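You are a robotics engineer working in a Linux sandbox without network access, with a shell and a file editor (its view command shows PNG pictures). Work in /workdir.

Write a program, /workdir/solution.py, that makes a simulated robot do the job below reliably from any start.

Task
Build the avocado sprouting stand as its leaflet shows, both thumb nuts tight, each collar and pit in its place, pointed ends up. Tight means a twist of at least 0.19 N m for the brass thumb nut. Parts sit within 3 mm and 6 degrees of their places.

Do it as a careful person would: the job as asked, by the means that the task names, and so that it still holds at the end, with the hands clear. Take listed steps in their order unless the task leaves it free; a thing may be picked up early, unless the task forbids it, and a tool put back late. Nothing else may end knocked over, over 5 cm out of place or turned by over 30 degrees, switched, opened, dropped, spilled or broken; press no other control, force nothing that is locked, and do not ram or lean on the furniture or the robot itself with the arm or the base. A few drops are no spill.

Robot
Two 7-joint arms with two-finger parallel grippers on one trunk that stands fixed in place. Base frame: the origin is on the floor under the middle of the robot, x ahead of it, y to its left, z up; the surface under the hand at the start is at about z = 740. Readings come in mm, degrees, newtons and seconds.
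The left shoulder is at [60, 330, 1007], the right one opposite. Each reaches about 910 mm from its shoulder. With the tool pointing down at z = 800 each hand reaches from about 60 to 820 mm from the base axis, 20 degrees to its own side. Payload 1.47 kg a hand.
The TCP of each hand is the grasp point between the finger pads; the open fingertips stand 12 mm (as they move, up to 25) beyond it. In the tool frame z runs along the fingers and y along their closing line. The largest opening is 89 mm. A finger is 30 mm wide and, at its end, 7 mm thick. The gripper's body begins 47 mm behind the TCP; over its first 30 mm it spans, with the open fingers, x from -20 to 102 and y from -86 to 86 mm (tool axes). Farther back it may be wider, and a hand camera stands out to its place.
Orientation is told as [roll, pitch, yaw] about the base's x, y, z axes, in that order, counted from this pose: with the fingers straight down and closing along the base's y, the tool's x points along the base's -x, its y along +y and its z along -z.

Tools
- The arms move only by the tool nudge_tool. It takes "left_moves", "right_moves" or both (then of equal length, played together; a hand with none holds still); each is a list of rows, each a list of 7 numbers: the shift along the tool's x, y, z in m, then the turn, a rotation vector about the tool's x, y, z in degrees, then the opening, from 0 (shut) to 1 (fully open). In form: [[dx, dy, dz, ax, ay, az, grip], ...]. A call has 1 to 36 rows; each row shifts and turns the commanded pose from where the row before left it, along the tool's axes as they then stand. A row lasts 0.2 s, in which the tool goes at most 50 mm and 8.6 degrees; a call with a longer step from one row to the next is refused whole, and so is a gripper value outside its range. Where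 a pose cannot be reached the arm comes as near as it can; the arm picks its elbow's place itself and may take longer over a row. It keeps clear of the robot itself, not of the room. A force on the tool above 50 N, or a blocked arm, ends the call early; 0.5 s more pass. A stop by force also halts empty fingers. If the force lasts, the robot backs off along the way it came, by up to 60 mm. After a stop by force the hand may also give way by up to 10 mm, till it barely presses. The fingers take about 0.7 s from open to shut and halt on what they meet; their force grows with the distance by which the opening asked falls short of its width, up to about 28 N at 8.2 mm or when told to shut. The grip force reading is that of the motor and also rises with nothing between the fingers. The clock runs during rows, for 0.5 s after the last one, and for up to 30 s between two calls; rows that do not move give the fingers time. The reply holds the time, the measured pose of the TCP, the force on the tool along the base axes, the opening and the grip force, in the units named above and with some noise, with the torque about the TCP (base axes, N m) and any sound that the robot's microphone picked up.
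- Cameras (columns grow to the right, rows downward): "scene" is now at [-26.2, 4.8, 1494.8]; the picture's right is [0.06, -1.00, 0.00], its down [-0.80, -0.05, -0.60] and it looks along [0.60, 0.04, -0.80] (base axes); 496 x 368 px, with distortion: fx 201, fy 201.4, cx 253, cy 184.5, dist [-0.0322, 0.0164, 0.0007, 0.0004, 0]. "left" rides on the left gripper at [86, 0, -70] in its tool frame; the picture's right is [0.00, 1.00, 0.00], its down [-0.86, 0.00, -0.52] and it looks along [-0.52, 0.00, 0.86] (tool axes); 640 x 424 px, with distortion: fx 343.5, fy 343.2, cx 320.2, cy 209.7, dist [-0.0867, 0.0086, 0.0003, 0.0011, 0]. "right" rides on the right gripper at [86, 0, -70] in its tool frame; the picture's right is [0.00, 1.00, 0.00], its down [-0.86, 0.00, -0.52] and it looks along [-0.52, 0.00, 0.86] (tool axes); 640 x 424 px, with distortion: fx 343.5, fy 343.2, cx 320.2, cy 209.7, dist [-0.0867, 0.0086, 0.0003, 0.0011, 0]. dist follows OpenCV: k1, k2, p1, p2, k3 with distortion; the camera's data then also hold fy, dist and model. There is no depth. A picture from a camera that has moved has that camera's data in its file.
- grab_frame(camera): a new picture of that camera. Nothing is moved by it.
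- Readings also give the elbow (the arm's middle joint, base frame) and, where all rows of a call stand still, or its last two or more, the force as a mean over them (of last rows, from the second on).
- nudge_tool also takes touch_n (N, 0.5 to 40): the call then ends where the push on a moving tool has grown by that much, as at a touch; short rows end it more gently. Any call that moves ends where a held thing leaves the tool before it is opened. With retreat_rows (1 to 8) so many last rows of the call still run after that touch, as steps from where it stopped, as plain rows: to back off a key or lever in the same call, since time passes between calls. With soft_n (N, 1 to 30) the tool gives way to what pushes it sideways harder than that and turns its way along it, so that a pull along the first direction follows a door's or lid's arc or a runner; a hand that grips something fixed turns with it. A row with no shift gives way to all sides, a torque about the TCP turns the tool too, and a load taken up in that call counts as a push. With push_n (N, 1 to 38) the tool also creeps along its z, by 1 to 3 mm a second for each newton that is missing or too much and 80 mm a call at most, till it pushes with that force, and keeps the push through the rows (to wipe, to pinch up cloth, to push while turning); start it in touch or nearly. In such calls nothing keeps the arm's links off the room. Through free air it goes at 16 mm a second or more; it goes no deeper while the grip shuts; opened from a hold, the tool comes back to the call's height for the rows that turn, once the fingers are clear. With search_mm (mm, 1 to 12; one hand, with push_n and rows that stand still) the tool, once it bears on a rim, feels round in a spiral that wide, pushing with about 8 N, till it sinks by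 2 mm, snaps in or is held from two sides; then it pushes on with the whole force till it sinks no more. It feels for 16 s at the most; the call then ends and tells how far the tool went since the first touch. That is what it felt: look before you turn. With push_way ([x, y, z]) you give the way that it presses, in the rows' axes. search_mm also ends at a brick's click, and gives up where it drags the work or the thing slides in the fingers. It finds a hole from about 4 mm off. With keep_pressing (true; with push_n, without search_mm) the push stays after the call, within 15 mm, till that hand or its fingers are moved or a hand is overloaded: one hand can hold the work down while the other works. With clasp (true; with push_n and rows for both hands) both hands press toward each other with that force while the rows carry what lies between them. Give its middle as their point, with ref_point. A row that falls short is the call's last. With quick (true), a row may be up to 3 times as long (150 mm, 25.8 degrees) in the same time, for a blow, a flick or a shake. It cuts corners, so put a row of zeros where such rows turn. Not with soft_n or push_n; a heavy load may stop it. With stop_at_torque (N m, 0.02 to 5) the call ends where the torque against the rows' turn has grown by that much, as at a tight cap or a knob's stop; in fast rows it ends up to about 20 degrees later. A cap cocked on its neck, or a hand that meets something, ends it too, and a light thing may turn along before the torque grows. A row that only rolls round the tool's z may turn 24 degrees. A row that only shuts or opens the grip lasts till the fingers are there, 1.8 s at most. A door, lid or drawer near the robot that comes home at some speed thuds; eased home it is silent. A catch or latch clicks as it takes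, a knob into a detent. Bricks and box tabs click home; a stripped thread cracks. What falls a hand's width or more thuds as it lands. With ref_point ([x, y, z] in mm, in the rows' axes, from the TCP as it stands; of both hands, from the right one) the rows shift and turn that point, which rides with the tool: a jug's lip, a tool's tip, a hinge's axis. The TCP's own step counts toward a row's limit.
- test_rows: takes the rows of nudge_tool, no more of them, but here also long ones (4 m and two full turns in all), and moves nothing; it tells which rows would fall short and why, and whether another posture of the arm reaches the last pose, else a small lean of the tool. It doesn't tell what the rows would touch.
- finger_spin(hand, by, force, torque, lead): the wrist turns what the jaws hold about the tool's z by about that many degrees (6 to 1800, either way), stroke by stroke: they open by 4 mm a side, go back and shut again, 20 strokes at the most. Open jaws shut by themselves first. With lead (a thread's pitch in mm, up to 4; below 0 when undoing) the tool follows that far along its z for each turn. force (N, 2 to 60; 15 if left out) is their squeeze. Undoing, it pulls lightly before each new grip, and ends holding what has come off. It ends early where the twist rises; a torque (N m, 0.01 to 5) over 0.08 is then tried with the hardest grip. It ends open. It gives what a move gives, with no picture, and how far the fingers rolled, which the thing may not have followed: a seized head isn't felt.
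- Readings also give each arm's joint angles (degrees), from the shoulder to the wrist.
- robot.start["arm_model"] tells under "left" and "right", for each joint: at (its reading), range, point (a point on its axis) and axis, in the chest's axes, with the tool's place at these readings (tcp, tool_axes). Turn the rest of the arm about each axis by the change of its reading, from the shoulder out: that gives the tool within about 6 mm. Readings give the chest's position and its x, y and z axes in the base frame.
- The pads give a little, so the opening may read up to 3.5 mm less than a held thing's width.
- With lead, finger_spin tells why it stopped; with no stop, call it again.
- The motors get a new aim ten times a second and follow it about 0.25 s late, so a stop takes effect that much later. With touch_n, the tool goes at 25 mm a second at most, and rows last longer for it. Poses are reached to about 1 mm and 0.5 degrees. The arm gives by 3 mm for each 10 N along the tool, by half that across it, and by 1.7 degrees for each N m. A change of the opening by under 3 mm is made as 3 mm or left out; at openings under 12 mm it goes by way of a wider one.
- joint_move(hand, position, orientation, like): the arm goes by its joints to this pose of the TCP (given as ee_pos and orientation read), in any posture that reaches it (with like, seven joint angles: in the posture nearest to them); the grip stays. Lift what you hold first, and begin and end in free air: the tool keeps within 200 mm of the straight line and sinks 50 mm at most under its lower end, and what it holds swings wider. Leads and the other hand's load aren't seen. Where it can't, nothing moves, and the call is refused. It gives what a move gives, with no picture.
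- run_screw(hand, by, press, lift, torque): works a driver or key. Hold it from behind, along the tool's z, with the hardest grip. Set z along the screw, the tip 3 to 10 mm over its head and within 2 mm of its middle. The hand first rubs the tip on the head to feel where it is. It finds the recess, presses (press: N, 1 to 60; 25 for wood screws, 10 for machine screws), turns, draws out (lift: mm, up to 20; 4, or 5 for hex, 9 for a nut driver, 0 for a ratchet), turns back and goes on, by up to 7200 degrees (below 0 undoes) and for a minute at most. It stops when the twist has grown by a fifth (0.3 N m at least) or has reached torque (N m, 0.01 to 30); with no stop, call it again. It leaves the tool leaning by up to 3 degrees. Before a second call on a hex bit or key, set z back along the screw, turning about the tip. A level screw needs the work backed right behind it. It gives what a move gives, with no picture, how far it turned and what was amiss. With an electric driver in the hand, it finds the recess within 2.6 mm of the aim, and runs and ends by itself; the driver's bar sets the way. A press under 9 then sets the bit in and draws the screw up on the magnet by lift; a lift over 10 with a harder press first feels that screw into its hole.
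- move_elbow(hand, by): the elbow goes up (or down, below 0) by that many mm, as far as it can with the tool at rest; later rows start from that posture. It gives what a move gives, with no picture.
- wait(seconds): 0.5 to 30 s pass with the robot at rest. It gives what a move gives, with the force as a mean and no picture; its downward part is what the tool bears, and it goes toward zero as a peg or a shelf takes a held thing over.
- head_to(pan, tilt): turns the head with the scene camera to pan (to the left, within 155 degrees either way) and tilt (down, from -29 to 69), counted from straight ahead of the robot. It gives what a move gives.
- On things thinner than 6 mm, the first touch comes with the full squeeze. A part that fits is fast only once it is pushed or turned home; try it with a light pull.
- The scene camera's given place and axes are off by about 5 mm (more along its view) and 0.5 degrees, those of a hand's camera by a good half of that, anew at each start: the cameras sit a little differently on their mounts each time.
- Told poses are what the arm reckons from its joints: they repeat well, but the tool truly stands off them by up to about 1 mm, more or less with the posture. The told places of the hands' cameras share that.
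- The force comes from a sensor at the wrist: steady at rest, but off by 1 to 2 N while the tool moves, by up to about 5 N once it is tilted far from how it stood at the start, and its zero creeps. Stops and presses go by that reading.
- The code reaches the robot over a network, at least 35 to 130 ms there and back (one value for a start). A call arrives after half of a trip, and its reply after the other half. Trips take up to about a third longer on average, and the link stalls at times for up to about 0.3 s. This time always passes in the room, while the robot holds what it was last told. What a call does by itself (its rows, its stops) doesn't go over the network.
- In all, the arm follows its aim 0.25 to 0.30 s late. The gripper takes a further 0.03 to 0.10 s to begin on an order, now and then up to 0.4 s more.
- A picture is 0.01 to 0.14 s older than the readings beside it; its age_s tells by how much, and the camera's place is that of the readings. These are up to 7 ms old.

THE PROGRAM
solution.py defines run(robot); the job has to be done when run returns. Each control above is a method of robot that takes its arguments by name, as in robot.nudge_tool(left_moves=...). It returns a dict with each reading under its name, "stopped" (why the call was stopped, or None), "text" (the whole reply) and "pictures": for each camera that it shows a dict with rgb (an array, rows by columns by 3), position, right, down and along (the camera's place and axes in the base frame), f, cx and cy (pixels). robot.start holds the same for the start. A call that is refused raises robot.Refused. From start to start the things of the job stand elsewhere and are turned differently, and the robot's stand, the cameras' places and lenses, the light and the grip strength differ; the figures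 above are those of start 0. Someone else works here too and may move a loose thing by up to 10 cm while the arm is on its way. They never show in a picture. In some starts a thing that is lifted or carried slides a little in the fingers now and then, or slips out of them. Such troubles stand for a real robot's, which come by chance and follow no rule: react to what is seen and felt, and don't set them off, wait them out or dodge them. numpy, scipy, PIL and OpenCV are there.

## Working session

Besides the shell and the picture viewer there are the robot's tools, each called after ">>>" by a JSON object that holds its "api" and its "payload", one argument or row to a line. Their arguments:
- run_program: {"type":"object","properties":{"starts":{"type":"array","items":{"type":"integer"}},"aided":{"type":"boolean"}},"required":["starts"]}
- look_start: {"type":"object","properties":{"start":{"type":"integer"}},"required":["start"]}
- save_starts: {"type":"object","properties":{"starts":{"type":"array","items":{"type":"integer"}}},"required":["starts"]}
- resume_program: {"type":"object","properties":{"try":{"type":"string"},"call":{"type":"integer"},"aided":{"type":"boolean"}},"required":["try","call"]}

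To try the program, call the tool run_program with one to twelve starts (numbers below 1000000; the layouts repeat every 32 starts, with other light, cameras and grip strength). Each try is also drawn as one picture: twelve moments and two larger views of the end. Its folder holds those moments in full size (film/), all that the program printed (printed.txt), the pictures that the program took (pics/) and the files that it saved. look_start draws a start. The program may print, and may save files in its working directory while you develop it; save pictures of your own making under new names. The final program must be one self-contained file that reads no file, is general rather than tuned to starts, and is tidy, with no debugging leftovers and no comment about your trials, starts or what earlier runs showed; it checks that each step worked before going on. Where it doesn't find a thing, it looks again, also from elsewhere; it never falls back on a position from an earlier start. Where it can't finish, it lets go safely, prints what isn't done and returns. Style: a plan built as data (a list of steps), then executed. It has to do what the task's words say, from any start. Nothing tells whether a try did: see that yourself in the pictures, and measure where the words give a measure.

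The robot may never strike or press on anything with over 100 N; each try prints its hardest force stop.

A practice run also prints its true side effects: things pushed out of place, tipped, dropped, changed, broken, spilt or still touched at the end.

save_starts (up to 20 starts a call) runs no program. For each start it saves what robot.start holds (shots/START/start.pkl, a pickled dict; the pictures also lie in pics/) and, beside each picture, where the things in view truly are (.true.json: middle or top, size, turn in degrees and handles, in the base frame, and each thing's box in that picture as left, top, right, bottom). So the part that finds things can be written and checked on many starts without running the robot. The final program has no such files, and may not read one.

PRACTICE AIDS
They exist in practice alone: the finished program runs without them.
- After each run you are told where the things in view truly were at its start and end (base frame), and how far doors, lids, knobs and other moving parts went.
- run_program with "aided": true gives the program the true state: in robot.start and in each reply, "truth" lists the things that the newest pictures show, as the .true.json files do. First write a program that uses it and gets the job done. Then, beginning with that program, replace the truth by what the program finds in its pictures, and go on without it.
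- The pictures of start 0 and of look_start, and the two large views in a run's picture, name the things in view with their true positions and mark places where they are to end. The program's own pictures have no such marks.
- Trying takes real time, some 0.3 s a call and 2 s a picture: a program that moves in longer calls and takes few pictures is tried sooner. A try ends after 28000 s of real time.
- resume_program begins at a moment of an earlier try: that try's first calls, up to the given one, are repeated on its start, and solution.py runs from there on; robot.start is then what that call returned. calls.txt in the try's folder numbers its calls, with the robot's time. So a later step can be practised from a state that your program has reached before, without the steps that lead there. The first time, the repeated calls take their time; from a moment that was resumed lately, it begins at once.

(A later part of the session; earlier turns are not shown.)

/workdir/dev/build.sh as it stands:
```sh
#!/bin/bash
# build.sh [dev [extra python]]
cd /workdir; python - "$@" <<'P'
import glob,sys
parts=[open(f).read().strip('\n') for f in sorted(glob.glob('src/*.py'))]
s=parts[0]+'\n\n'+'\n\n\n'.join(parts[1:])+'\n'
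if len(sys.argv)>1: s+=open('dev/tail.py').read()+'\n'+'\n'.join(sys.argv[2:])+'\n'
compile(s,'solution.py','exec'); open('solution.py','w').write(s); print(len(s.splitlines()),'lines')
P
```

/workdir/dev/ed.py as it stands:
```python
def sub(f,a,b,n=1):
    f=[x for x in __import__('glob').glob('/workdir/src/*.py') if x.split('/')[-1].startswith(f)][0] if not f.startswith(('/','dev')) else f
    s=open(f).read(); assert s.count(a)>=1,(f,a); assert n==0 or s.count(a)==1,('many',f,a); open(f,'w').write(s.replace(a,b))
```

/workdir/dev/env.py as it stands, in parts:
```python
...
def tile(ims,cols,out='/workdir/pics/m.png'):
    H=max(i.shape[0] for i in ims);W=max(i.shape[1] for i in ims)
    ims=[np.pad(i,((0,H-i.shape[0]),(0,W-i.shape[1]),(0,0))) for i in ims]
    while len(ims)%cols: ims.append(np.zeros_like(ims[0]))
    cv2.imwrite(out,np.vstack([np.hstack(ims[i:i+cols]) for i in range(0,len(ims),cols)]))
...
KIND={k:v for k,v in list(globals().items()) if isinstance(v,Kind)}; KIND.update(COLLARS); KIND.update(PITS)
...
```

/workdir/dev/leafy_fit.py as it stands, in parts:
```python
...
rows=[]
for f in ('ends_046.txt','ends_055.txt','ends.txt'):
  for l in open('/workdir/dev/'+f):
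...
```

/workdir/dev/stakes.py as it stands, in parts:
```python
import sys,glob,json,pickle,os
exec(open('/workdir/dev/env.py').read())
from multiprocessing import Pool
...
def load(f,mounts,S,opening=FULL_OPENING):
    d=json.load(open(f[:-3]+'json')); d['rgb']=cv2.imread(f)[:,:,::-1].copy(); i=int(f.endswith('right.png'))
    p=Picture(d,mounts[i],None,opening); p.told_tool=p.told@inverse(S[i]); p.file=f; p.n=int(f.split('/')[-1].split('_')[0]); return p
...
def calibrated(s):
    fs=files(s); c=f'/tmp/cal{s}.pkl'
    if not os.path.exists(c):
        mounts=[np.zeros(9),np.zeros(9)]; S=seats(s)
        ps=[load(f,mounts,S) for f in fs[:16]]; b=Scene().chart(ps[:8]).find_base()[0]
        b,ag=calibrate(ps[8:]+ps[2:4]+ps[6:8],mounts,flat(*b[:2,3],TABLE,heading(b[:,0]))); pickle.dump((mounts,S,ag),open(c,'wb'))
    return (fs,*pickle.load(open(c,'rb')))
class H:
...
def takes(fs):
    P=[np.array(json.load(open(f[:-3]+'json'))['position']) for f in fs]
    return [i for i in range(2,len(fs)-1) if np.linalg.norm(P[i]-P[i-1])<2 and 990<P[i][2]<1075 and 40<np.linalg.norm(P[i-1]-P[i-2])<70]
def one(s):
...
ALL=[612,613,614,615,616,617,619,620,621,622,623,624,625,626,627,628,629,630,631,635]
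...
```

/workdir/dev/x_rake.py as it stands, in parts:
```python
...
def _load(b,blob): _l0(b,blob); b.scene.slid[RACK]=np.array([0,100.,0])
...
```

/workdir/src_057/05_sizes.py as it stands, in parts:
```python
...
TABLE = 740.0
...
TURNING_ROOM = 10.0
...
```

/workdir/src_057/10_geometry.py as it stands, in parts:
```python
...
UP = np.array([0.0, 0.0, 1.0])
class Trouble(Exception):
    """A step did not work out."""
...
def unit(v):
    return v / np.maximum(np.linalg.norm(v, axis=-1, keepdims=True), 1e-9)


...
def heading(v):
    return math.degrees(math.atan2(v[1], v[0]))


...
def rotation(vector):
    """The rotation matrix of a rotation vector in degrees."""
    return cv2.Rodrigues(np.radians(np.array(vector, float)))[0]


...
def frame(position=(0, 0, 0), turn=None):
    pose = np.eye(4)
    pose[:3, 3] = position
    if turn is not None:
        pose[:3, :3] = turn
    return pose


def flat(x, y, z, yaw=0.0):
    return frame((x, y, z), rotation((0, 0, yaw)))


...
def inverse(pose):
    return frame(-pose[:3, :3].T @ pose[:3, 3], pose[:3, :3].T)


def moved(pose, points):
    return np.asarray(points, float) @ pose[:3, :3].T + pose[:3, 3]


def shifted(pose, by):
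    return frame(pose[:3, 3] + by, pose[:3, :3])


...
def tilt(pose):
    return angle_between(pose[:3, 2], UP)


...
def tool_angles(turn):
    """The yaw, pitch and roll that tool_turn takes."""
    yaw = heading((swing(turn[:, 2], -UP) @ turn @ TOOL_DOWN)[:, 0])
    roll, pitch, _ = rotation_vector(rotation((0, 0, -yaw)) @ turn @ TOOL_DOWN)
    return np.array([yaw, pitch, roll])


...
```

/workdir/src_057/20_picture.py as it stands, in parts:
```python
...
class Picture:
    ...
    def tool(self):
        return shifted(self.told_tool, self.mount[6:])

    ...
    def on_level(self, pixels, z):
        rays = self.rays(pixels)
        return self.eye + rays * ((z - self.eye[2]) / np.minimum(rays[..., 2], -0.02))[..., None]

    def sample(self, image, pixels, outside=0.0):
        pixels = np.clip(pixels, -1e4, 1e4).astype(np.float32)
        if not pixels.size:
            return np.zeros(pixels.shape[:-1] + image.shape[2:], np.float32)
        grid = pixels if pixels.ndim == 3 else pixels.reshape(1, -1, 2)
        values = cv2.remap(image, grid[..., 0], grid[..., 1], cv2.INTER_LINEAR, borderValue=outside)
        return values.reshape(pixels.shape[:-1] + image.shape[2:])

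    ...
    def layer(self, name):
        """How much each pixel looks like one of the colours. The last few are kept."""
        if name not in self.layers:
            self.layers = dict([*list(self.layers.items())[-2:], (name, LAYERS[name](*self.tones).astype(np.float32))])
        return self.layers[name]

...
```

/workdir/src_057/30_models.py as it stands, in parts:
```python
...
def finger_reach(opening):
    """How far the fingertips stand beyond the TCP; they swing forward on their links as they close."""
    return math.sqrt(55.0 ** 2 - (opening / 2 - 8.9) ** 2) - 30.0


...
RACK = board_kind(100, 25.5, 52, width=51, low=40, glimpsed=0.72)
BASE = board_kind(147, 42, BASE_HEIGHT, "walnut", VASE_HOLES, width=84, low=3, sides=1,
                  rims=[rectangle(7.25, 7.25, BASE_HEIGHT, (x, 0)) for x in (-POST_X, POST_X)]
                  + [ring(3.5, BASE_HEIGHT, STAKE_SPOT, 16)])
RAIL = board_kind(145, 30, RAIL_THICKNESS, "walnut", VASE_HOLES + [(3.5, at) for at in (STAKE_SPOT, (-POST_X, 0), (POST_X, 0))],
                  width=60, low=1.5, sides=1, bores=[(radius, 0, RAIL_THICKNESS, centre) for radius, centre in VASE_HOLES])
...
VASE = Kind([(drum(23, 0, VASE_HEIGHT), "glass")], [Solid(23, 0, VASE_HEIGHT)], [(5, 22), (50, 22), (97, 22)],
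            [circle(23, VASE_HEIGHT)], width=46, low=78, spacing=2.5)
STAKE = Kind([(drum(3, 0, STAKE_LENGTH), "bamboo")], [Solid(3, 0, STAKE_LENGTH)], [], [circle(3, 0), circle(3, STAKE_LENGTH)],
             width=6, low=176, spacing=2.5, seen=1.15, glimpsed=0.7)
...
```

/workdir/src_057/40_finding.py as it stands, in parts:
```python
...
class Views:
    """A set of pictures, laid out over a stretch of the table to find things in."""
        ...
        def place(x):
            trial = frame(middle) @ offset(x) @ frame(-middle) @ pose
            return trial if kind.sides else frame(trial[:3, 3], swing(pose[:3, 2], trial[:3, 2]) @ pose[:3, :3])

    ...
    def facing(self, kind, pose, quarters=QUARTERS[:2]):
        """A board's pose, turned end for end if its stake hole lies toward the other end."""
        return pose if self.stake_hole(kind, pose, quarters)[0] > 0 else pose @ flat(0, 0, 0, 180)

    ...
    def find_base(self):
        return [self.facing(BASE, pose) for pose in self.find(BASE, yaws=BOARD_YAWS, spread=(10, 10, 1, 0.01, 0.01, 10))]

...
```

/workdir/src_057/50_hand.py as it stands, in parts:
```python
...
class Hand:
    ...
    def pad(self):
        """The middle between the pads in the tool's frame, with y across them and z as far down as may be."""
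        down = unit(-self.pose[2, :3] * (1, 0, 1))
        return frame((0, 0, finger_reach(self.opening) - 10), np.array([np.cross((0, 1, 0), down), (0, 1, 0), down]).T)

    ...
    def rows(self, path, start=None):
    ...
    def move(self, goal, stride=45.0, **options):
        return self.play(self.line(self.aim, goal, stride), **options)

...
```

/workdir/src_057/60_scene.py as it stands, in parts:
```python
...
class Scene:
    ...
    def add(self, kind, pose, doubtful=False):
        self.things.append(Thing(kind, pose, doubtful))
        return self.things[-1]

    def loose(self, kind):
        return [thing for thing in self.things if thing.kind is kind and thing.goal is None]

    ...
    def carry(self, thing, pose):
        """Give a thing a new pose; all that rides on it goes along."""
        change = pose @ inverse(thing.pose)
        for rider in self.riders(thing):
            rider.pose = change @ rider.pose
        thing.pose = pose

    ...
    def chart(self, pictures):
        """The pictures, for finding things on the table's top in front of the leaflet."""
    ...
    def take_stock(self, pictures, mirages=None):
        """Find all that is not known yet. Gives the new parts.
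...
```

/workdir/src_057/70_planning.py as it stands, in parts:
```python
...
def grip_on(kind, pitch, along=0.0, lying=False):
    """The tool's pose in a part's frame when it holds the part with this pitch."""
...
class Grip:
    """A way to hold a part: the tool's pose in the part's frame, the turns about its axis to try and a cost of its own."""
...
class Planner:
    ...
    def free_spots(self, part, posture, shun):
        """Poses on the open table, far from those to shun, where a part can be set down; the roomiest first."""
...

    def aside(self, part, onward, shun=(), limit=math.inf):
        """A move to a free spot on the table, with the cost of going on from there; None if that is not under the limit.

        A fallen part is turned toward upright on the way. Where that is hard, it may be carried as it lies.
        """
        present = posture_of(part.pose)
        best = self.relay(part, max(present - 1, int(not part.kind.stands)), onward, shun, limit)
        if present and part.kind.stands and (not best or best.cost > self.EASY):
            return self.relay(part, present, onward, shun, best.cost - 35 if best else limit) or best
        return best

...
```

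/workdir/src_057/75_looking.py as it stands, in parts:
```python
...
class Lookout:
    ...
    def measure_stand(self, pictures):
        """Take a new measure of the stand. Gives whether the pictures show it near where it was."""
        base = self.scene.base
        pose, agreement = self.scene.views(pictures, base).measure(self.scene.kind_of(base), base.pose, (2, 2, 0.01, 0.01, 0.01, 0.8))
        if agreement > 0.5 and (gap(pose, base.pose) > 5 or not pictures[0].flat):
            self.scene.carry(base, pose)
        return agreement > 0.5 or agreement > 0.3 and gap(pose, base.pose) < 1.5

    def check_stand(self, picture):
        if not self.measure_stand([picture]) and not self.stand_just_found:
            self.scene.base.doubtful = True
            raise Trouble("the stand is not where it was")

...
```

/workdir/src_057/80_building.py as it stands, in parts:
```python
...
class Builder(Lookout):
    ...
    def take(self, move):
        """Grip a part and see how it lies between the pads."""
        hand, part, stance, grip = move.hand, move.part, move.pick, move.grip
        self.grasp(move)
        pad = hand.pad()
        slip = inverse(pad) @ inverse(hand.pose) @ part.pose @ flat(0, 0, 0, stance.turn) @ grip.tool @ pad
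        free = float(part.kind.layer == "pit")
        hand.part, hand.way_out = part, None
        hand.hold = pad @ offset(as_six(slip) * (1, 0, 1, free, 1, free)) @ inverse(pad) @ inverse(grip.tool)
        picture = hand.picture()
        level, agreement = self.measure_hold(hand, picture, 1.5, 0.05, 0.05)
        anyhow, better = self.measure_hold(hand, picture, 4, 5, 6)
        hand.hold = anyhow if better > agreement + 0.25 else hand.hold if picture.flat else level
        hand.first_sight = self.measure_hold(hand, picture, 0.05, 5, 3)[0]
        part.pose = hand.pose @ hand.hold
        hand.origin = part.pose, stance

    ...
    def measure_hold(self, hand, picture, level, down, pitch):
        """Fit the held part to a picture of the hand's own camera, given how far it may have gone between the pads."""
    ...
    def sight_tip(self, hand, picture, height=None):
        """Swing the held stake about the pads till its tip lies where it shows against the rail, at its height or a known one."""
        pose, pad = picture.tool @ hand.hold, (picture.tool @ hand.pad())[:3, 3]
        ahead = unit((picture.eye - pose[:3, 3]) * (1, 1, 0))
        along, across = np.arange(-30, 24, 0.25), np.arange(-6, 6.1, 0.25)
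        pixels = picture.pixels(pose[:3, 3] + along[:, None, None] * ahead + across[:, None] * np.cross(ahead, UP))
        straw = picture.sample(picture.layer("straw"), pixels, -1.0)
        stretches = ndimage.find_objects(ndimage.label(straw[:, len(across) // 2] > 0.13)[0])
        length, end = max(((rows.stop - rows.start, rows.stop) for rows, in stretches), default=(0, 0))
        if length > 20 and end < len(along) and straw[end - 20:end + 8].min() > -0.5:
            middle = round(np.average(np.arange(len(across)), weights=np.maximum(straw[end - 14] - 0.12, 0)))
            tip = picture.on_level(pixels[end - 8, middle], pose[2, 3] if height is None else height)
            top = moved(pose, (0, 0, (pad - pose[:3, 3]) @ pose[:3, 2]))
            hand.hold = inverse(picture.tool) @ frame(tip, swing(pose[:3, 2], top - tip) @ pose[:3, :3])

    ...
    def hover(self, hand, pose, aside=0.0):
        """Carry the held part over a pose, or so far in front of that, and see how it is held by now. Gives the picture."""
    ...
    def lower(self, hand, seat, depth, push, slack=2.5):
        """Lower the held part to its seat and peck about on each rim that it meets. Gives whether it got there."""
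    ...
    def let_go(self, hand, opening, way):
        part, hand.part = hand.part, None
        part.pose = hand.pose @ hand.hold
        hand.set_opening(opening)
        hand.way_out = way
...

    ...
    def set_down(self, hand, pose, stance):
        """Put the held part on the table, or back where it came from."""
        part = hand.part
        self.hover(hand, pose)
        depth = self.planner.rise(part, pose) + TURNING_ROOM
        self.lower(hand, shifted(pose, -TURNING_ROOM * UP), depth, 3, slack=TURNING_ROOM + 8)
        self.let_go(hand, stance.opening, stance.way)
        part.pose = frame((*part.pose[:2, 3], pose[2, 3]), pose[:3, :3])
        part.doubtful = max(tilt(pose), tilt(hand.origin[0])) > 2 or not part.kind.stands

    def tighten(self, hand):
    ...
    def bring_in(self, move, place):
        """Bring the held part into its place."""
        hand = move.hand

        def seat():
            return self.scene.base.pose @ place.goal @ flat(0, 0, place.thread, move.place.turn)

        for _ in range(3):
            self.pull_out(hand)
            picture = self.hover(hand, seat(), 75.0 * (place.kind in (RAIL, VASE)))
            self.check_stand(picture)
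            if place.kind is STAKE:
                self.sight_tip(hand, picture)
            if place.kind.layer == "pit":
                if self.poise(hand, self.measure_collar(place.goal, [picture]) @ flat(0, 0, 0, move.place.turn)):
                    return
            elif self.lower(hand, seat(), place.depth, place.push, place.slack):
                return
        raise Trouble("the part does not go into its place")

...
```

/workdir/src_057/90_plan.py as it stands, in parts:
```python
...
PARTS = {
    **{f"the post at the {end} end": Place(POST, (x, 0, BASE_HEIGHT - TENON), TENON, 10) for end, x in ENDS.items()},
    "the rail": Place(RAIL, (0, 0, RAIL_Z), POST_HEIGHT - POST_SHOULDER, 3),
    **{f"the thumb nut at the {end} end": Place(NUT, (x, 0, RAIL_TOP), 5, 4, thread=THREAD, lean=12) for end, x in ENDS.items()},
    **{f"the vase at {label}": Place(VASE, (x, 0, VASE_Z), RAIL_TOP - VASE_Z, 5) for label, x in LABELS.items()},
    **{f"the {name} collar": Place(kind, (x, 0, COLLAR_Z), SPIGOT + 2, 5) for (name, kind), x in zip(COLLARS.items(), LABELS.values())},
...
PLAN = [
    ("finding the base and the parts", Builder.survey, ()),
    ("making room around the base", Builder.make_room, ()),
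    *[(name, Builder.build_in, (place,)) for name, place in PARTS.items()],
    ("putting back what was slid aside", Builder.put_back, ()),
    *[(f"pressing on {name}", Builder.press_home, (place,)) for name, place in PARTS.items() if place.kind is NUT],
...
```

```bash
cd /workdir && cat > dev/t_tip3.py <<'E'
import sys; sys.argv[0]='x'
exec(open('/workdir/dev/stakes.py').read())
E={int(l.split()[0]):[np.array(x.split(),float) for x in l.split('|')] for f in ('ends_055.txt','ends.txt') for l in open('/workdir/dev/'+f)}
out=[]
for s in ALL:
    if s not in E: continue
    fs,mounts,S,ag=calibrated(s); g=E[s]
    for i in takes(fs)[:1]:
      for f in fs[i+1:i+(8 if s==612 else 3)]:
        p=load(f,mounts,S,5); pad=(p.tool@H(p).pad())[:3,3]
        if np.linalg.norm(pad[:2]-g[6])>20 or pad[2]<1000: continue
        pitch=round(tool_angles(p.tool[:3,:3])[1]/10)*10; h=moved(grip_on(STAKE,pitch),(0,0,finger_reach(6)-10))[2]
        tip=np.r_[pad[:2],pad[2]-h]
        ahead = unit((p.eye - tip) * (1, 1, 0)); aside=np.cross(ahead,UP); off=(p.eye-pad)@p.tool[:3,1]; aside*=np.sign(off*(aside@p.tool[:3,1]))
        along, across = np.arange(-30, 24, 0.25), np.arange(-6, 6.1, 0.25)
        pixels = p.pixels(tip + along[:, None, None] * ahead + across[:, None] * aside)
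        straw = p.sample(p.layer("straw"), pixels, -1.0); r=[]
        for prof in (straw[:,24],straw[:,14:25].max(1)):
            st=ndimage.find_objects(ndimage.label(prof>0.13)[0]); L,end=max(((x.stop-x.start,x.stop) for x, in st),default=(0,0)); r.append((L,end))
        row=straw[end-14]; w=np.maximum(row-.12,1e-9); mid=np.average(np.arange(49),weights=w); on=np.flatnonzero(row>.13); half=np.flatnonzero(row>(row.max()+row.min())/2)
        print(s,p.n,pitch,'off %.1f z %.0f'%(off,tip[2]-829),r,'mid %.1f'%mid,'on',on[[0,-1]] if len(on) else None,'half',half[[0,-1]],'max %.2f'%row.max())
        im=np.hstack([p.sample(p.rgb,pixels)[...,::-1],np.dstack([np.clip(straw*400,0,255)]*2+[(straw>0.13)*255]).astype(np.uint8)]); cv2.putText(im,f'{s}:{p.n}',(2,12),0,.4,(255,255,255)); out.append(im)
tile(out,14)
E
python dev/t_tip3.py
```

```text
612 494 60 off 3.8 z 10 [(113, 117), (141, 145)] mid 14.9 on [ 9 21] half [ 4 24] max 0.17
612 497 60 off 3.8 z -0 [(127, 142), (127, 142)] mid 22.5 on [15 30] half [10 33] max 0.18
612 500 60 off 3.8 z 0 [(129, 132), (129, 132)] mid 24.0 on [17 31] half [10 35] max 0.16
612 503 60 off 3.8 z 0 [(129, 132), (129, 132)] mid 23.9 on [17 31] half [11 34] max 0.17
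612 506 60 off 3.8 z 0 [(130, 132), (130, 132)] mid 22.6 on [15 30] half [ 9 34] max 0.16
612 509 60 off 3.8 z 0 [(123, 123), (129, 129)] mid 19.9 on [14 26] half [ 7 30] max 0.16
612 512 60 off 3.8 z 0 [(123, 123), (123, 123)] mid 25.9 on [19 33] half [13 37] max 0.17
613 446 30 off 1.3 z -14 [(186, 186), (186, 186)] mid 26.5 on [10 42] half [12 41] max 0.23
614 418 10 off -1.3 z 11 [(161, 161), (162, 162)] mid 20.3 on [ 7 33] half [ 8 32] max 0.23
615 537 0 off 1.7 z 8 [(173, 173), (173, 173)] mid 24.0 on [12 36] half [12 36] max 0.21
616 425 60 off 0.2 z 11 [(128, 136), (128, 136)] mid 31.4 on [16 46] half [17 45] max 0.24
617 436 30 off 1.7 z -12 [(185, 185), (185, 185)] mid 26.9 on [11 43] half [13 41] max 0.22
619 421 60 off -1.6 z 10 [(128, 130), (133, 134)] mid 15.9 on [ 3 29] half [ 1 30] max 0.23
620 456 60 off 0.1 z 12 [(135, 135), (135, 135)] mid 22.6 on [ 9 36] half [10 35] max 0.25
621 473 30 off -0.3 z -12 [(182, 182), (182, 182)] mid 18.5 on [ 5 33] half [ 5 33] max 0.21
622 497 10 off 1.8 z 11 [(134, 134), (134, 134)] mid 30.6 on [18 43] half [19 42] max 0.21
622 533 10 off 1.8 z 14 [(126, 126), (126, 126)] mid 21.0 on [ 7 34] half [10 32] max 0.23
623 448 30 off -0.5 z -13 [(186, 186), (186, 186)] mid 21.0 on [ 6 36] half [ 7 35] max 0.21
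624 625 30 off -2.2 z 10 [(135, 135), (135, 135)] mid 19.6 on [ 6 33] half [ 7 33] max 0.21
624 628 30 off -2.2 z 0 [(129, 129), (129, 129)] mid 23.6 on [11 37] half [11 36] max 0.21
626 577 10 off 0.9 z 9 [(161, 161), (216, 216)] mid 6.0 on [ 0 16] half [ 0 13] max 0.40
626 580 10 off 0.9 z 0 [(133, 133), (133, 133)] mid 25.4 on [ 0 39] half [ 0 40] max 0.18
627 422 10 off 0.8 z 12 [(164, 164), (164, 164)] mid 22.9 on [11 35] half [11 35] max 0.20
628 467 30 off 0.4 z -16 [(195, 195), (197, 197)] mid 17.2 on [ 3 31] half [ 4 30] max 0.23
629 487 10 off 0.1 z 10 [(125, 125), (125, 125)] mid 24.7 on [12 37] half [13 37] max 0.20
630 498 10 off 3.0 z 12 [(170, 170), (170, 170)] mid 24.2 on [12 37] half [12 37] max 0.21
631 418 60 off -0.1 z 10 [(127, 127), (129, 129)] mid 16.3 on [ 5 29] half [ 5 30] max 0.22
635 460 60 off 2.4 z -15 [(61, 61), (61, 61)] mid 29.9 on [21 38] half [18 40] max 0.20
```

View /workdir/pics/m.png

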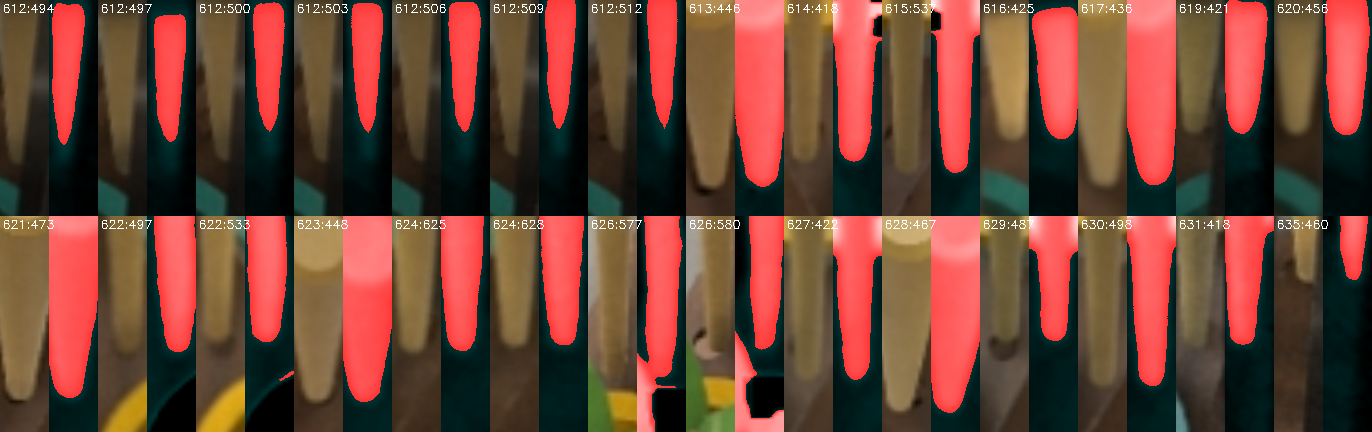

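```bash
cd /workdir && python - <<'E'
exec(open('dev/ed.py').read())
sub('80','''        anyhow, better = self.measure_hold(hand, picture, 4, 5, 6)
        hand.hold = anyhow if better > agreement + 0.25 else hand.hold if picture.flat else level
''','''        anyhow, better = self.measure_hold(hand, picture, 4, 5, 6)
        tip_in_hole = part.kind is STAKE and tilt(part.pose) < 10
        hand.hold = anyhow if better > agreement + 0.25 and not tip_in_hole else hand.hold if picture.flat else level
''')
sub('80','''        """Swing the held stake about the pads till its tip lies where it shows against the rail, at its height or a known one."""
        pose, pad = picture.tool @ hand.hold, (picture.tool @ hand.pad())[:3, 3]
        ahead = unit((picture.eye - pose[:3, 3]) * (1, 1, 0))
        along, across = np.arange(-30, 24, 0.25), np.arange(-6, 6.1, 0.25)
        pixels = picture.pixels(pose[:3, 3] + along[:, None, None] * ahead + across[:, None] * np.cross(ahead, UP))
        straw = picture.sample(picture.layer("straw"), pixels, -1.0)
        stretches = ndimage.find_objects(ndimage.label(straw[:, len(across) // 2] > 0.13)[0])
''','''        """Swing the held stake about the pads till its tip lies where it shows against the rail, at its height or a known one.

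        A finger may hide some of the tip's width, on the side to which the camera sits off the middle.
        """
        pose, pad = picture.tool @ hand.hold, (picture.tool @ hand.pad())[:3, 3]
        ahead, closing = unit((picture.eye - pose[:3, 3]) * (1, 1, 0)), picture.tool[:3, 1]
        hidden_side = np.cross(ahead, UP) * math.copysign(1, (np.cross(ahead, UP) @ closing) * ((picture.eye - pad) @ closing))
        along, across = np.arange(-30, 24, 0.25), np.arange(-6, 6.1, 0.25)
        pixels = picture.pixels(pose[:3, 3] + along[:, None, None] * ahead + across[:, None] * hidden_side)
        straw = picture.sample(picture.layer("straw"), pixels, -1.0)
        stretches = ndimage.find_objects(ndimage.label(straw[:, (across > -1.6) & (across < 0.1)].max(1) > 0.13)[0])
''')
sub('80','''            middle = round(np.average(np.arange(len(across)), weights=np.maximum(straw[end - 14] - 0.12, 0)))
            tip = picture.on_level(pixels[end - 8, middle], pose[2, 3] if height is None else height)
''','''            middle = round(np.average(np.arange(len(across)), weights=np.maximum(straw[end - 14] - 0.12, 0)))
            hidden = max(0.0, STAKE.width - 0.25 * np.sum(straw[end - 14] > 0.13))
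            tip = picture.on_level(pixels[end - 8, middle], pose[2, 3] if height is None else height) + hidden / 2 * hidden_side
''')
sub('80','''            picture = self.hover(hand, seat(), 75.0 * (place.kind in (RAIL, VASE)))
            self.check_stand(picture)
            if place.kind is STAKE:
                self.sight_tip(hand, picture)
''','''            picture = self.hover(hand, seat(), {RAIL: 75.0, VASE: 75.0, STAKE: 130.0}.get(place.kind, 0.0))
            self.check_stand(picture)
            if place.kind is STAKE:
                picture = self.hover(hand, seat())
                self.measure_stand([picture])
                self.sight_tip(hand, picture)
''')
sub('80','''        self.lower(hand, shifted(pose, -TURNING_ROOM * UP), depth, 3, slack=TURNING_ROOM + 8)
        self.let_go(hand, stance.opening, stance.way)
        part.pose = frame((*part.pose[:2, 3], pose[2, 3]), pose[:3, :3])
        part.doubtful = max(tilt(pose), tilt(hand.origin[0])) > 2 or not part.kind.stands
''','''        down = self.lower(hand, shifted(pose, -TURNING_ROOM * UP), depth, 3, slack=TURNING_ROOM + 8)
        if not down and part.kind is STAKE and tilt(pose) < 10:
            hand.origin = self.planner.laying_down(hand) or hand.origin
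            raise Trouble("the stake does not go back into its hole")
        self.let_go(hand, stance.opening, stance.way)
        part.pose = frame((*part.pose[:2, 3], pose[2, 3]), pose[:3, :3])
        part.doubtful = max(tilt(pose), tilt(hand.origin[0])) > 2 or not part.kind.stands
''')
sub('70','''    def aside(self, part, onward, shun=(), limit=math.inf):
''','''    def laying_down(self, hand):
        """A pose on the open table for the held stake, as flat as its grip allows, with the hand's stance there; or None."""
        grip, spots = Grip(inverse(hand.hold), (0, 180)), self.free_spots(hand.part, 1, ())
        for slope, spot in itertools.product((0, 10, 20), spots[:120]):
            pose = spot @ frame(turn=rotation((0, -slope, 0)))
            stance = self.stance(hand, hand.part, pose, grip, 20, self.HOPELESS)
            if stance:
                return pose @ flat(0, 0, 0, stance.turn), stance
        return None

    def aside(self, part, onward, shun=(), limit=math.inf):
''')
E
cat > dev/x_stake.py <<'E'
# x_stake.py START [extra py]: builds a dev solution that resumes a tidy run just before the stake
import sys,subprocess,base64; A=sys.argv[1:]; sys.argv=['x']
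exec(open('/workdir/dev/stakes.py').read())
s=int(A[0]); fs,mounts,S,ag=calibrated(s); i=takes(fs)[0]
sc=Scene(list(PARTS.values())); ps=[load(f,mounts,S) for f in fs[:16]]
b=sc.chart(ps[:8]).find_base()[0]; sc.base=sc.add(BASE,Views(ps).facing(BASE,flat(*b[:2,3],TABLE,heading(b[:,0])))); sc.take_stock(ps)
E={int(l.split()[0]):[np.array(x.split(),float) for x in l.split('|')] for f in ('ends_055.txt','ends.txt') for l in open('/workdir/dev/'+f)}
g=E[s][0][1:] if s in E else (624.3,-55.5,-90.5); sc.base.pose=flat(*g[:2],TABLE,g[2])
c=load(fs[i],mounts,S,5); top=(c.tool@H(c).pad())[:3,3]; rack=sc.loose(RACK)[0]; d=(top-sc.loose(STAKE)[0].pose[:3,3])*(1,1,0); print('rack moved',d)
if np.linalg.norm(d)>15: sc.carry(rack,shifted(rack.pose,d))
for pl in list(PARTS.values())[:-1]:
    for t in sc.loose(pl.kind)[:1]: sc.things.remove(t)
    sc.add(pl.kind,sc.base.pose@pl.goal).goal=pl.goal
NAME={id(v):k for k,v in KIND.items()}
raw=pickle.dumps(dict(things=[(NAME[id(t.kind)],dict(pose=t.pose,goal=t.goal,doubtful=t is sc.base)) for t in sc.things],table=sc.table,clutter=sc.clutter,hands=[dict(mount=m) for m in mounts]))
x=f"Builder.survey=lambda b:_load(b,{base64.b64encode(raw)!r})\nPLAN[1:]=PLAN[16:17]\n"+"\n".join(A[1:])
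subprocess.run(['/workdir/dev/build.sh','dev',x])
run=os.path.dirname(os.path.dirname(fs[0])); rows=[l.split() for l in open(run+'/calls.txt') if l[0].isdigit()]
grabs=[k for k,r in enumerate(rows) if r[3]=='grab_frame']; print(len(grabs),len(fs)); print('try',os.path.basename(run),'call',rows[grabs[i-3]-1][0])
E
python dev/x_stake.py 625
```

```text
2821 lines
rack moved [ 0.79 -1.79  0.  ]
472 472
try 058_start625 call 446
```

```bash
cd /workdir && python - <<'E'
exec(open('dev/ed.py').read())
sub('80','''            picture = self.hover(hand, seat(), {RAIL: 75.0, VASE: 75.0, STAKE: 130.0}.get(place.kind, 0.0))
            self.check_stand(picture)
            if place.kind is STAKE:
                picture = self.hover(hand, seat())
                self.measure_stand([picture])
                self.sight_tip(hand, picture)
''','''            picture = self.hover(hand, seat(), aside)
            self.check_stand(picture)
            if place.kind is STAKE:
                self.sight_tip(hand, self.hover(hand, seat()) if aside else picture)
''')
sub('80','''        """Bring the held part into its place."""
        hand = move.hand
''','''        """Bring the held part into its place. Where the part or the fingers would hide the stand, that is looked at from in front."""
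        hand = move.hand
        aside = {RAIL: 75.0, VASE: 75.0, STAKE: 110.0 * (move.place.tool[2, 2] > -0.8)}.get(place.kind, 0.0)
''')
E
python dev/x_stake.py 625; cat dev/lg.sh
```

```text
2820 lines
rack moved [ 0.79 -1.79  0.  ]
472 472
try 058_start625 call 446
#!/bin/bash
# lg.sh run from-pattern [lines]
grep -m1 -A${3:-60} -- "$2" /workdir/runs/$1*/log.txt | grep -v '^  File\|^    [~^a-z_]*[~^(]' | sed 's/nudge_ //; s/  */ /g; s/\[ /[/g; s/ \]/]/g; s/left joints allow[^|]*|//; s/right joints allow[^|]*|//' | cut -c1-${4:-260}
```

>>> {"api": "resume_program", "payload": {
  "try": "058_start625",
  "call": 446
}}

```text
start 625: the program ran to its end; ended at 1267 s after 69 calls; force stops 0; side effects: none; picture: runs/060_start625/film.png
truly, at the start (base frame, mm): sprouting stand base middle [625.0, -55.0, 751.0], turned -90.0 degrees; stand post middle [513.0, 199.0, 791.0], turned -108.0 degrees; stand post middle [496.0, 146.0, 791.0], turned -108.0 degrees; vase rail middle [409.0, -132.0, 748.0], turned 60.0 degrees; glass vase middle [421.0, 176.0, 790.0], turned 148.0 degrees; white pit collar middle [621.0, -414.0, 749.0], turned -91.0 degrees; bare avocado pit middle [739.0, -352.0, 809.0], turned -93.0 degrees; glass vase middle [729.0, 304.0, 790.0], turned -22.0 degrees; teal pit collar middle [628.0, -288.0, 749.0], turned 62.0 degrees; sprouted avocado pit middle [735.0, -412.0, 807.0], turned -93.0 degrees; glass vase middle [716.0, 60.0, 790.0], turned -10.0 degrees; yellow pit collar middle [466.0, -361.0, 749.0], turned -126.0 degrees; leafy avocado pit middle [720.0, -79.0, 755.0], turned -174.0 degrees; bamboo stake middle [733.0, -447.0, 852.0], turned -93.0 degrees; brass thumb nut middle [603.0, 285.0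, 748.0], turned 65.0 degrees; brass thumb nut middle [683.0, 137.0, 748.0], turned 174.0 degrees
truly, at the end (base frame, mm): sprouting stand base middle [624.0, -56.0, 751.0], turned -91.0 degrees; stand post middle [625.0, 75.0, 793.0], turned 177.0 degrees; stand post middle [623.0, -186.0, 793.0], turned -93.0 degrees; vase rail middle [625.0, -55.0, 824.0], turned -91.0 degrees; glass vase middle [625.0, 23.0, 806.0], turned 118.0 degrees; white pit collar middle [626.0, 23.0, 857.0], turned -2.0 degrees; bare avocado pit middle [626.0, 23.0, 874.0], turned -94.0 degrees; glass vase middle [624.0, -55.0, 806.0], turned -64.0 degrees; teal pit collar middle [625.0, -56.0, 857.0], turned 77.0 degrees; sprouted avocado pit middle [625.0, -56.0, 871.0], turned -20.0 degrees; glass vase middle [624.0, -133.0, 806.0], turned -40.0 degrees; yellow pit collar middle [624.0, -133.0, 857.0], turned -82.0 degrees; leafy avocado pit middle [624.0, -131.0, 893.0], turned 69.0 degrees; bamboo stake middle [645.0, -95.0, 846.0], turned -19.0 degrees; brass thumb nut middle [625.0, 75.0, 837.0], turned 35.0 degrees; brass thumb nut middle [623.0, -186.0, 837.0], turned 24.0 degrees
The stand is built.
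```

```bash
cd /workdir; dev/lg.sh 060 "MOVE STAKE" 45 200; python dev/x_stake.py 625 '
_low=Builder.lower; _N["f"]=0
def _lower(s,h,seat,*a,**k):
    _N["f"]+=1
    if _N["f"]<=4: return False
    return _low(s,h,seat,*a,**k)
Builder.lower=_lower'
```

```text
 MOVE STAKE [732.9 -446.9 752.] right final=True to [645.2 -95.4 746.] cost 13 [165. 10. 0.] c2 [-121. 10. -0.] c11
 #7 t1170 r n14 p[731.6 -445.5 1010.] a[165.1 9.9 0.1] F[-0.8 0.7 -0.2] w28.5 q[-7 36 -4 62 2 72 4]
 study STAKE p[4] ag1.93 at[734. -448.9 752.] d[1.1 -2. -0.] r[0. -0. -0.]
 #9 t1171 r n1 p[732.4 -447.8 995.4] a[165.1 9.9 0.1] F[-1.4 0.5 0.3] w28.5 
 #10 t1174 r n1 {'touch_n': 6} p[732.4 -447.6 954.7] a[165.1 9.9 0.1] F[-1.3 0.6 0.6] w28.5 
 study STAKE p[5] ag1.91 at[734.1 -448.6 752.] d[0. 0.2 -0.] r[0. -0. 0.]
 #12 t1175 r n2 p[732.4 -447.6 955.] a[165.1 10. 0.1] F[-1.3 0.5 0.6] w6.1 
 hold p6 (1.5, 0.05, 0.05) ag0.62 [-0. 0. 0. -0. -0. -0.]
 hold p6 (4, 5, 6) ag0.87 [0.8 0. -1.6 -0. -3.6 0.]
 hold p6 (0.05, 5, 3) ag0.87 [0. -0. -0.6 -0. -3.4 -0.]
 #14 t1177 r n5 p[732.1 -447.9 1004.7] a[165.1 9.9 0.1] F[-0.9 0.7 0.] w6.1 
 #15 t1183 r n23 p[644.2 -97. 1042.7] a[-120.8 10. -0.] F[-1.2 0.6 -0.1] w6.1 q[9 25 14 74 0 73 -38]
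 meas STAND p[7] ag0.77 at[624.7 -55.9 740.] d[0. 0.3 -0.] r[-0. 0. -0.1]
 tip p7 [0.6 1.1 -0.] from hole [0.7 0.5 10.9]
 home [644.3 -96.7 949.]
 #17 t1184 r n2 p[644.5 -96.8 1036.3] a[-120.8 10. -0.] F[-1.2 0.8 0.1] w6.1 
 #18 t1191 r n36 {'touch_n': 3} p[645.1 -95.4 973.2] a[-120.8 10.1 0.] F[-1.1 0.6 0.8] w6.1 STOP row 34: touch q[9 26 14 85 0 62 -38]
 #19 t1192 r n2 p[650.1 -87.7 977.3] a[-120.9 6.8 0.] F[-1.5 0.5 0.4] w6.1 
 #20 t1194 r n18 {'touch_n': 3} p[650.7 -87. 972.9] a[-120.8 6.7 0.] F[-1. 0.8 0.8] w6.1 STOP row 5: touch q[11 30 13 78 -3 68 -36]
 #21 t1195 r n2 p[650.2 -87. 976.7] a[-120.8 6.7 0.] F[-0.9 0.6 0.3] w6.1 
 #22 t1196 r n17 {'touch_n': 3} p[650.7 -86.8 973.1] a[-120.8 6.7 -0.1] F[-1.2 0.7 1.3] w6.1 STOP row 5: touch q[11 30 13 77 -3 68 -36]
 #23 t1197 r n2 p[649.3 -87. 976.4] a[-120.3 6.3 0.2] F[-1.1 0.9 0.1] w6.1 
 #24 t1199 r n17 {'touch_n': 3} p[650. -86.7 972.6] a[-120.3 6.3 0.2] F[-1.1 1. 0.6] w6.1 STOP row 5: touch q[12 30 13 77 -3 68 -36]
 #25 t1200 r n2 p[651.3 -88.5 976.8] a[-120.9 6.5 -0.5] F[-1. 0.8 0.4] w6.1 
 #26 t1202 r n17 {'touch_n': 3} p[651.1 -88.2 972.8] a[-120.9 6.6 -0.5] F[-1. 0.8 0.7] w6.1 STOP row 5: touch q[11 30 13 77 -2 69 -36]
 #27 t1202 r n2 p[652.5 -86.7 977.] a[-121. 5.8 -0.7] F[-1.2 0.5 0.2] w6.1 
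 #28 t1204 r n18 {'touch_n': 3} p[652.4 -86.5 972.6] a[-120.9 5.9 -0.8] F[-1.1 0.7 0.6] w6.1 STOP row 5: touch q[12 32 13 75 -3 70 -36]
 #29 t1205 r n2 p[650.6 -85. 976.1] a[-120.9 5.5 -0.1] F[-1.3 0.8 0.] w6.1 
 #30 t1206 r n17 {'touch_n': 3} p[650.8 -84.9 972.6] a[-120.9 5.6 -0.1] F[-0.9 0.9 0.4] w6.1 STOP row 5: touch q[12 31 13 75 -3 70 -35]
 #31 t1208 r n2 p[649.6 -84.8 976.7] a[-120.8 5.3 0.5] F[-1.2 0.9 0.4] w6.1 
 #32 t1209 r n18 {'touch_n': 3} p[649.6 -84.6 972.4] a[-120.8 5.4 0.5] F[-1.1 0.7 0.4] w6.1 STOP row 5: touch q[12 31 13 76 -4 69 -35]
 #33 t1210 r n2 p[646.1 -85.9 976.7] a[-120.6 6.3 1.4] F[-0.9 0.6 0.1] w6.1 
 #34 t1212 r n17 {'touch_n': 3} p[646.9 -85.7 972.5] a[-120.6 6.4 1.4] F[-1.1 0.8 0.3] w6.1 STOP row 5: touch q[12 29 13 80 -4 66 -35]
 #35 t1213 r n2 p[650.9 -91.8 976.4] a[-120.7 7.9 -1.3] F[-1.1 1. 0.3] w6.1 
 #36 t1215 r n17 {'touch_n': 3} p[650.8 -92. 972.7] a[-120.7 7.8 -1.3] F[-1.4 0.4 0.9] w6.1 STOP row 5: touch q[10 30 14 78 -1 67 -37]
 #37 t1216 r n2 p[645.6 -87.8 976.9] a[-120.6 7.4 1.2] F[-0.9 0.7 0.9] w6.1 
 #38 t1218 r n17 {'touch_n': 3} p[646.3 -87.5 972.8] a[-120.6 7.4 1.3] F[-1.2 0.6 0.4] w6.1 STOP row 5: touch q[11 28 13 81 -3 65 -36]
 #39 t1219 r n2 p[649.4 -84.1 977.4] a[-120.5 5.7 0.8] F[-1.2 0.7 0.] w6.1 
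 #40 t1221 r n18 {'touch_n': 3} p[649.8 -83.8 972.3] a[-120.5 5.7 0.7] F[-1.3 0.8 0.7] w6.1 STOP row 6: touch q[12 30 13 77 -4 68 -35]
 #41 t1222 r n2 p[650. -84.2 975.7] a[-120.6 5.5 0.3] F[-1.4 0.8 0.4] w6.1 
 #42 t1224 r n17 {'touch_n': 3} p[650.3 -84.1 972.2] a[-120.6 5.5 0.3] F[-1.3 0.9 0.7] w6.1 STOP row 5: touch q[12 31 13 76 -4 69 -35]
 #43 t1225 r n2 p[649.1 -82.8 976.3] a[-120.7 5.2 1.2] F[-1.1 0.7 -0.1] w6.1 
 #44 t1226 r n17 {'touch_n': 3} p[649.4 -82.5 972.3] a[-120.7 5.2 1.2] F[-1.1 0.8 0.9] w6.1 STOP row 5: touch q[13 30 13 76 -5 69 -34]
 #45 t1228 r n2 p[649.5 -92.5 975.6] a[-121.1 7.8 -0.6] F[-1.2 0.7 0.2] w6.1 
 #46 t1231 r n17 {'touch_n': 3} p[649. -92.8 957.3] a[-120.9 8. -0.7] F[-1.5 0.4 1.2] w6.1 STOP row 12: touch q[10 29 14 82 -1 64 -37]
 #47 t1232 r n2 p[646.7 -92.9 961.4] a[-120.8 8.2 -0.3] F[-1.6 0.6 0.5] w6.1 Traceback (most recent call last):
  File "/workdir/dev/x_stake.py", line 6, in <module>
    b=sc.chart(ps[:8]).find_base()[0]; sc.base=sc.add(BASE,Views(ps).facing(BASE,flat(*b[:2,3],TABLE,heading(b[:,0])))); sc.take_stock(ps)
      ~~~~~~~~~~~~~~~~~~~~~~~~~~~~^^^
IndexError: list index out of range
```

>>> {"api": "resume_program", "payload": {
  "try": "058_start625",
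  "call": 446
}}

```text
start 625: the program ran to its end; ended at 1215 s after 32 calls; force stops 0; side effects: none; picture: runs/061_start625/film.png
truly, at the start (base frame, mm): sprouting stand base middle [625.0, -55.0, 751.0], turned -90.0 degrees; stand post middle [513.0, 199.0, 791.0], turned -108.0 degrees; stand post middle [496.0, 146.0, 791.0], turned -108.0 degrees; vase rail middle [409.0, -132.0, 748.0], turned 60.0 degrees; glass vase middle [421.0, 176.0, 790.0], turned 148.0 degrees; white pit collar middle [621.0, -414.0, 749.0], turned -91.0 degrees; bare avocado pit middle [739.0, -352.0, 809.0], turned -93.0 degrees; glass vase middle [729.0, 304.0, 790.0], turned -22.0 degrees; teal pit collar middle [628.0, -288.0, 749.0], turned 62.0 degrees; sprouted avocado pit middle [735.0, -412.0, 807.0], turned -93.0 degrees; glass vase middle [716.0, 60.0, 790.0], turned -10.0 degrees; yellow pit collar middle [466.0, -361.0, 749.0], turned -126.0 degrees; leafy avocado pit middle [720.0, -79.0, 755.0], turned -174.0 degrees; bamboo stake middle [733.0, -447.0, 852.0], turned -93.0 degrees; brass thumb nut middle [603.0, 285.0, 748.0], turned 65.0 degrees; brass thumb nut middle [683.0, 137.0, 748.0], turned 174.0 degrees
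truly, at the end (base frame, mm): sprouting stand base middle [624.0, -56.0, 751.0], turned -91.0 degrees; stand post middle [625.0, 75.0, 793.0], turned 177.0 degrees; stand post middle [623.0, -186.0, 793.0], turned -93.0 degrees; vase rail middle [625.0, -55.0, 824.0], turned -91.0 degrees; glass vase middle [625.0, 23.0, 806.0], turned 118.0 degrees; white pit collar middle [626.0, 23.0, 857.0], turned -2.0 degrees; bare avocado pit middle [626.0, 23.0, 874.0], turned -94.0 degrees; glass vase middle [624.0, -55.0, 806.0], turned -64.0 degrees; teal pit collar middle [625.0, -56.0, 857.0], turned 77.0 degrees; sprouted avocado pit middle [625.0, -56.0, 871.0], turned -20.0 degrees; glass vase middle [624.0, -133.0, 806.0], turned -40.0 degrees; yellow pit collar middle [624.0, -133.0, 857.0], turned -82.0 degrees; leafy avocado pit middle [624.0, -131.0, 893.0], turned 69.0 degrees; bamboo stake middle [646.0, -93.0, 846.0], turned -19.0 degrees; brass thumb nut middle [625.0, 75.0, 837.0], turned 35.0 degrees; brass thumb nut middle [623.0, -186.0, 837.0], turned 24.0 degrees
The stand is built.
```

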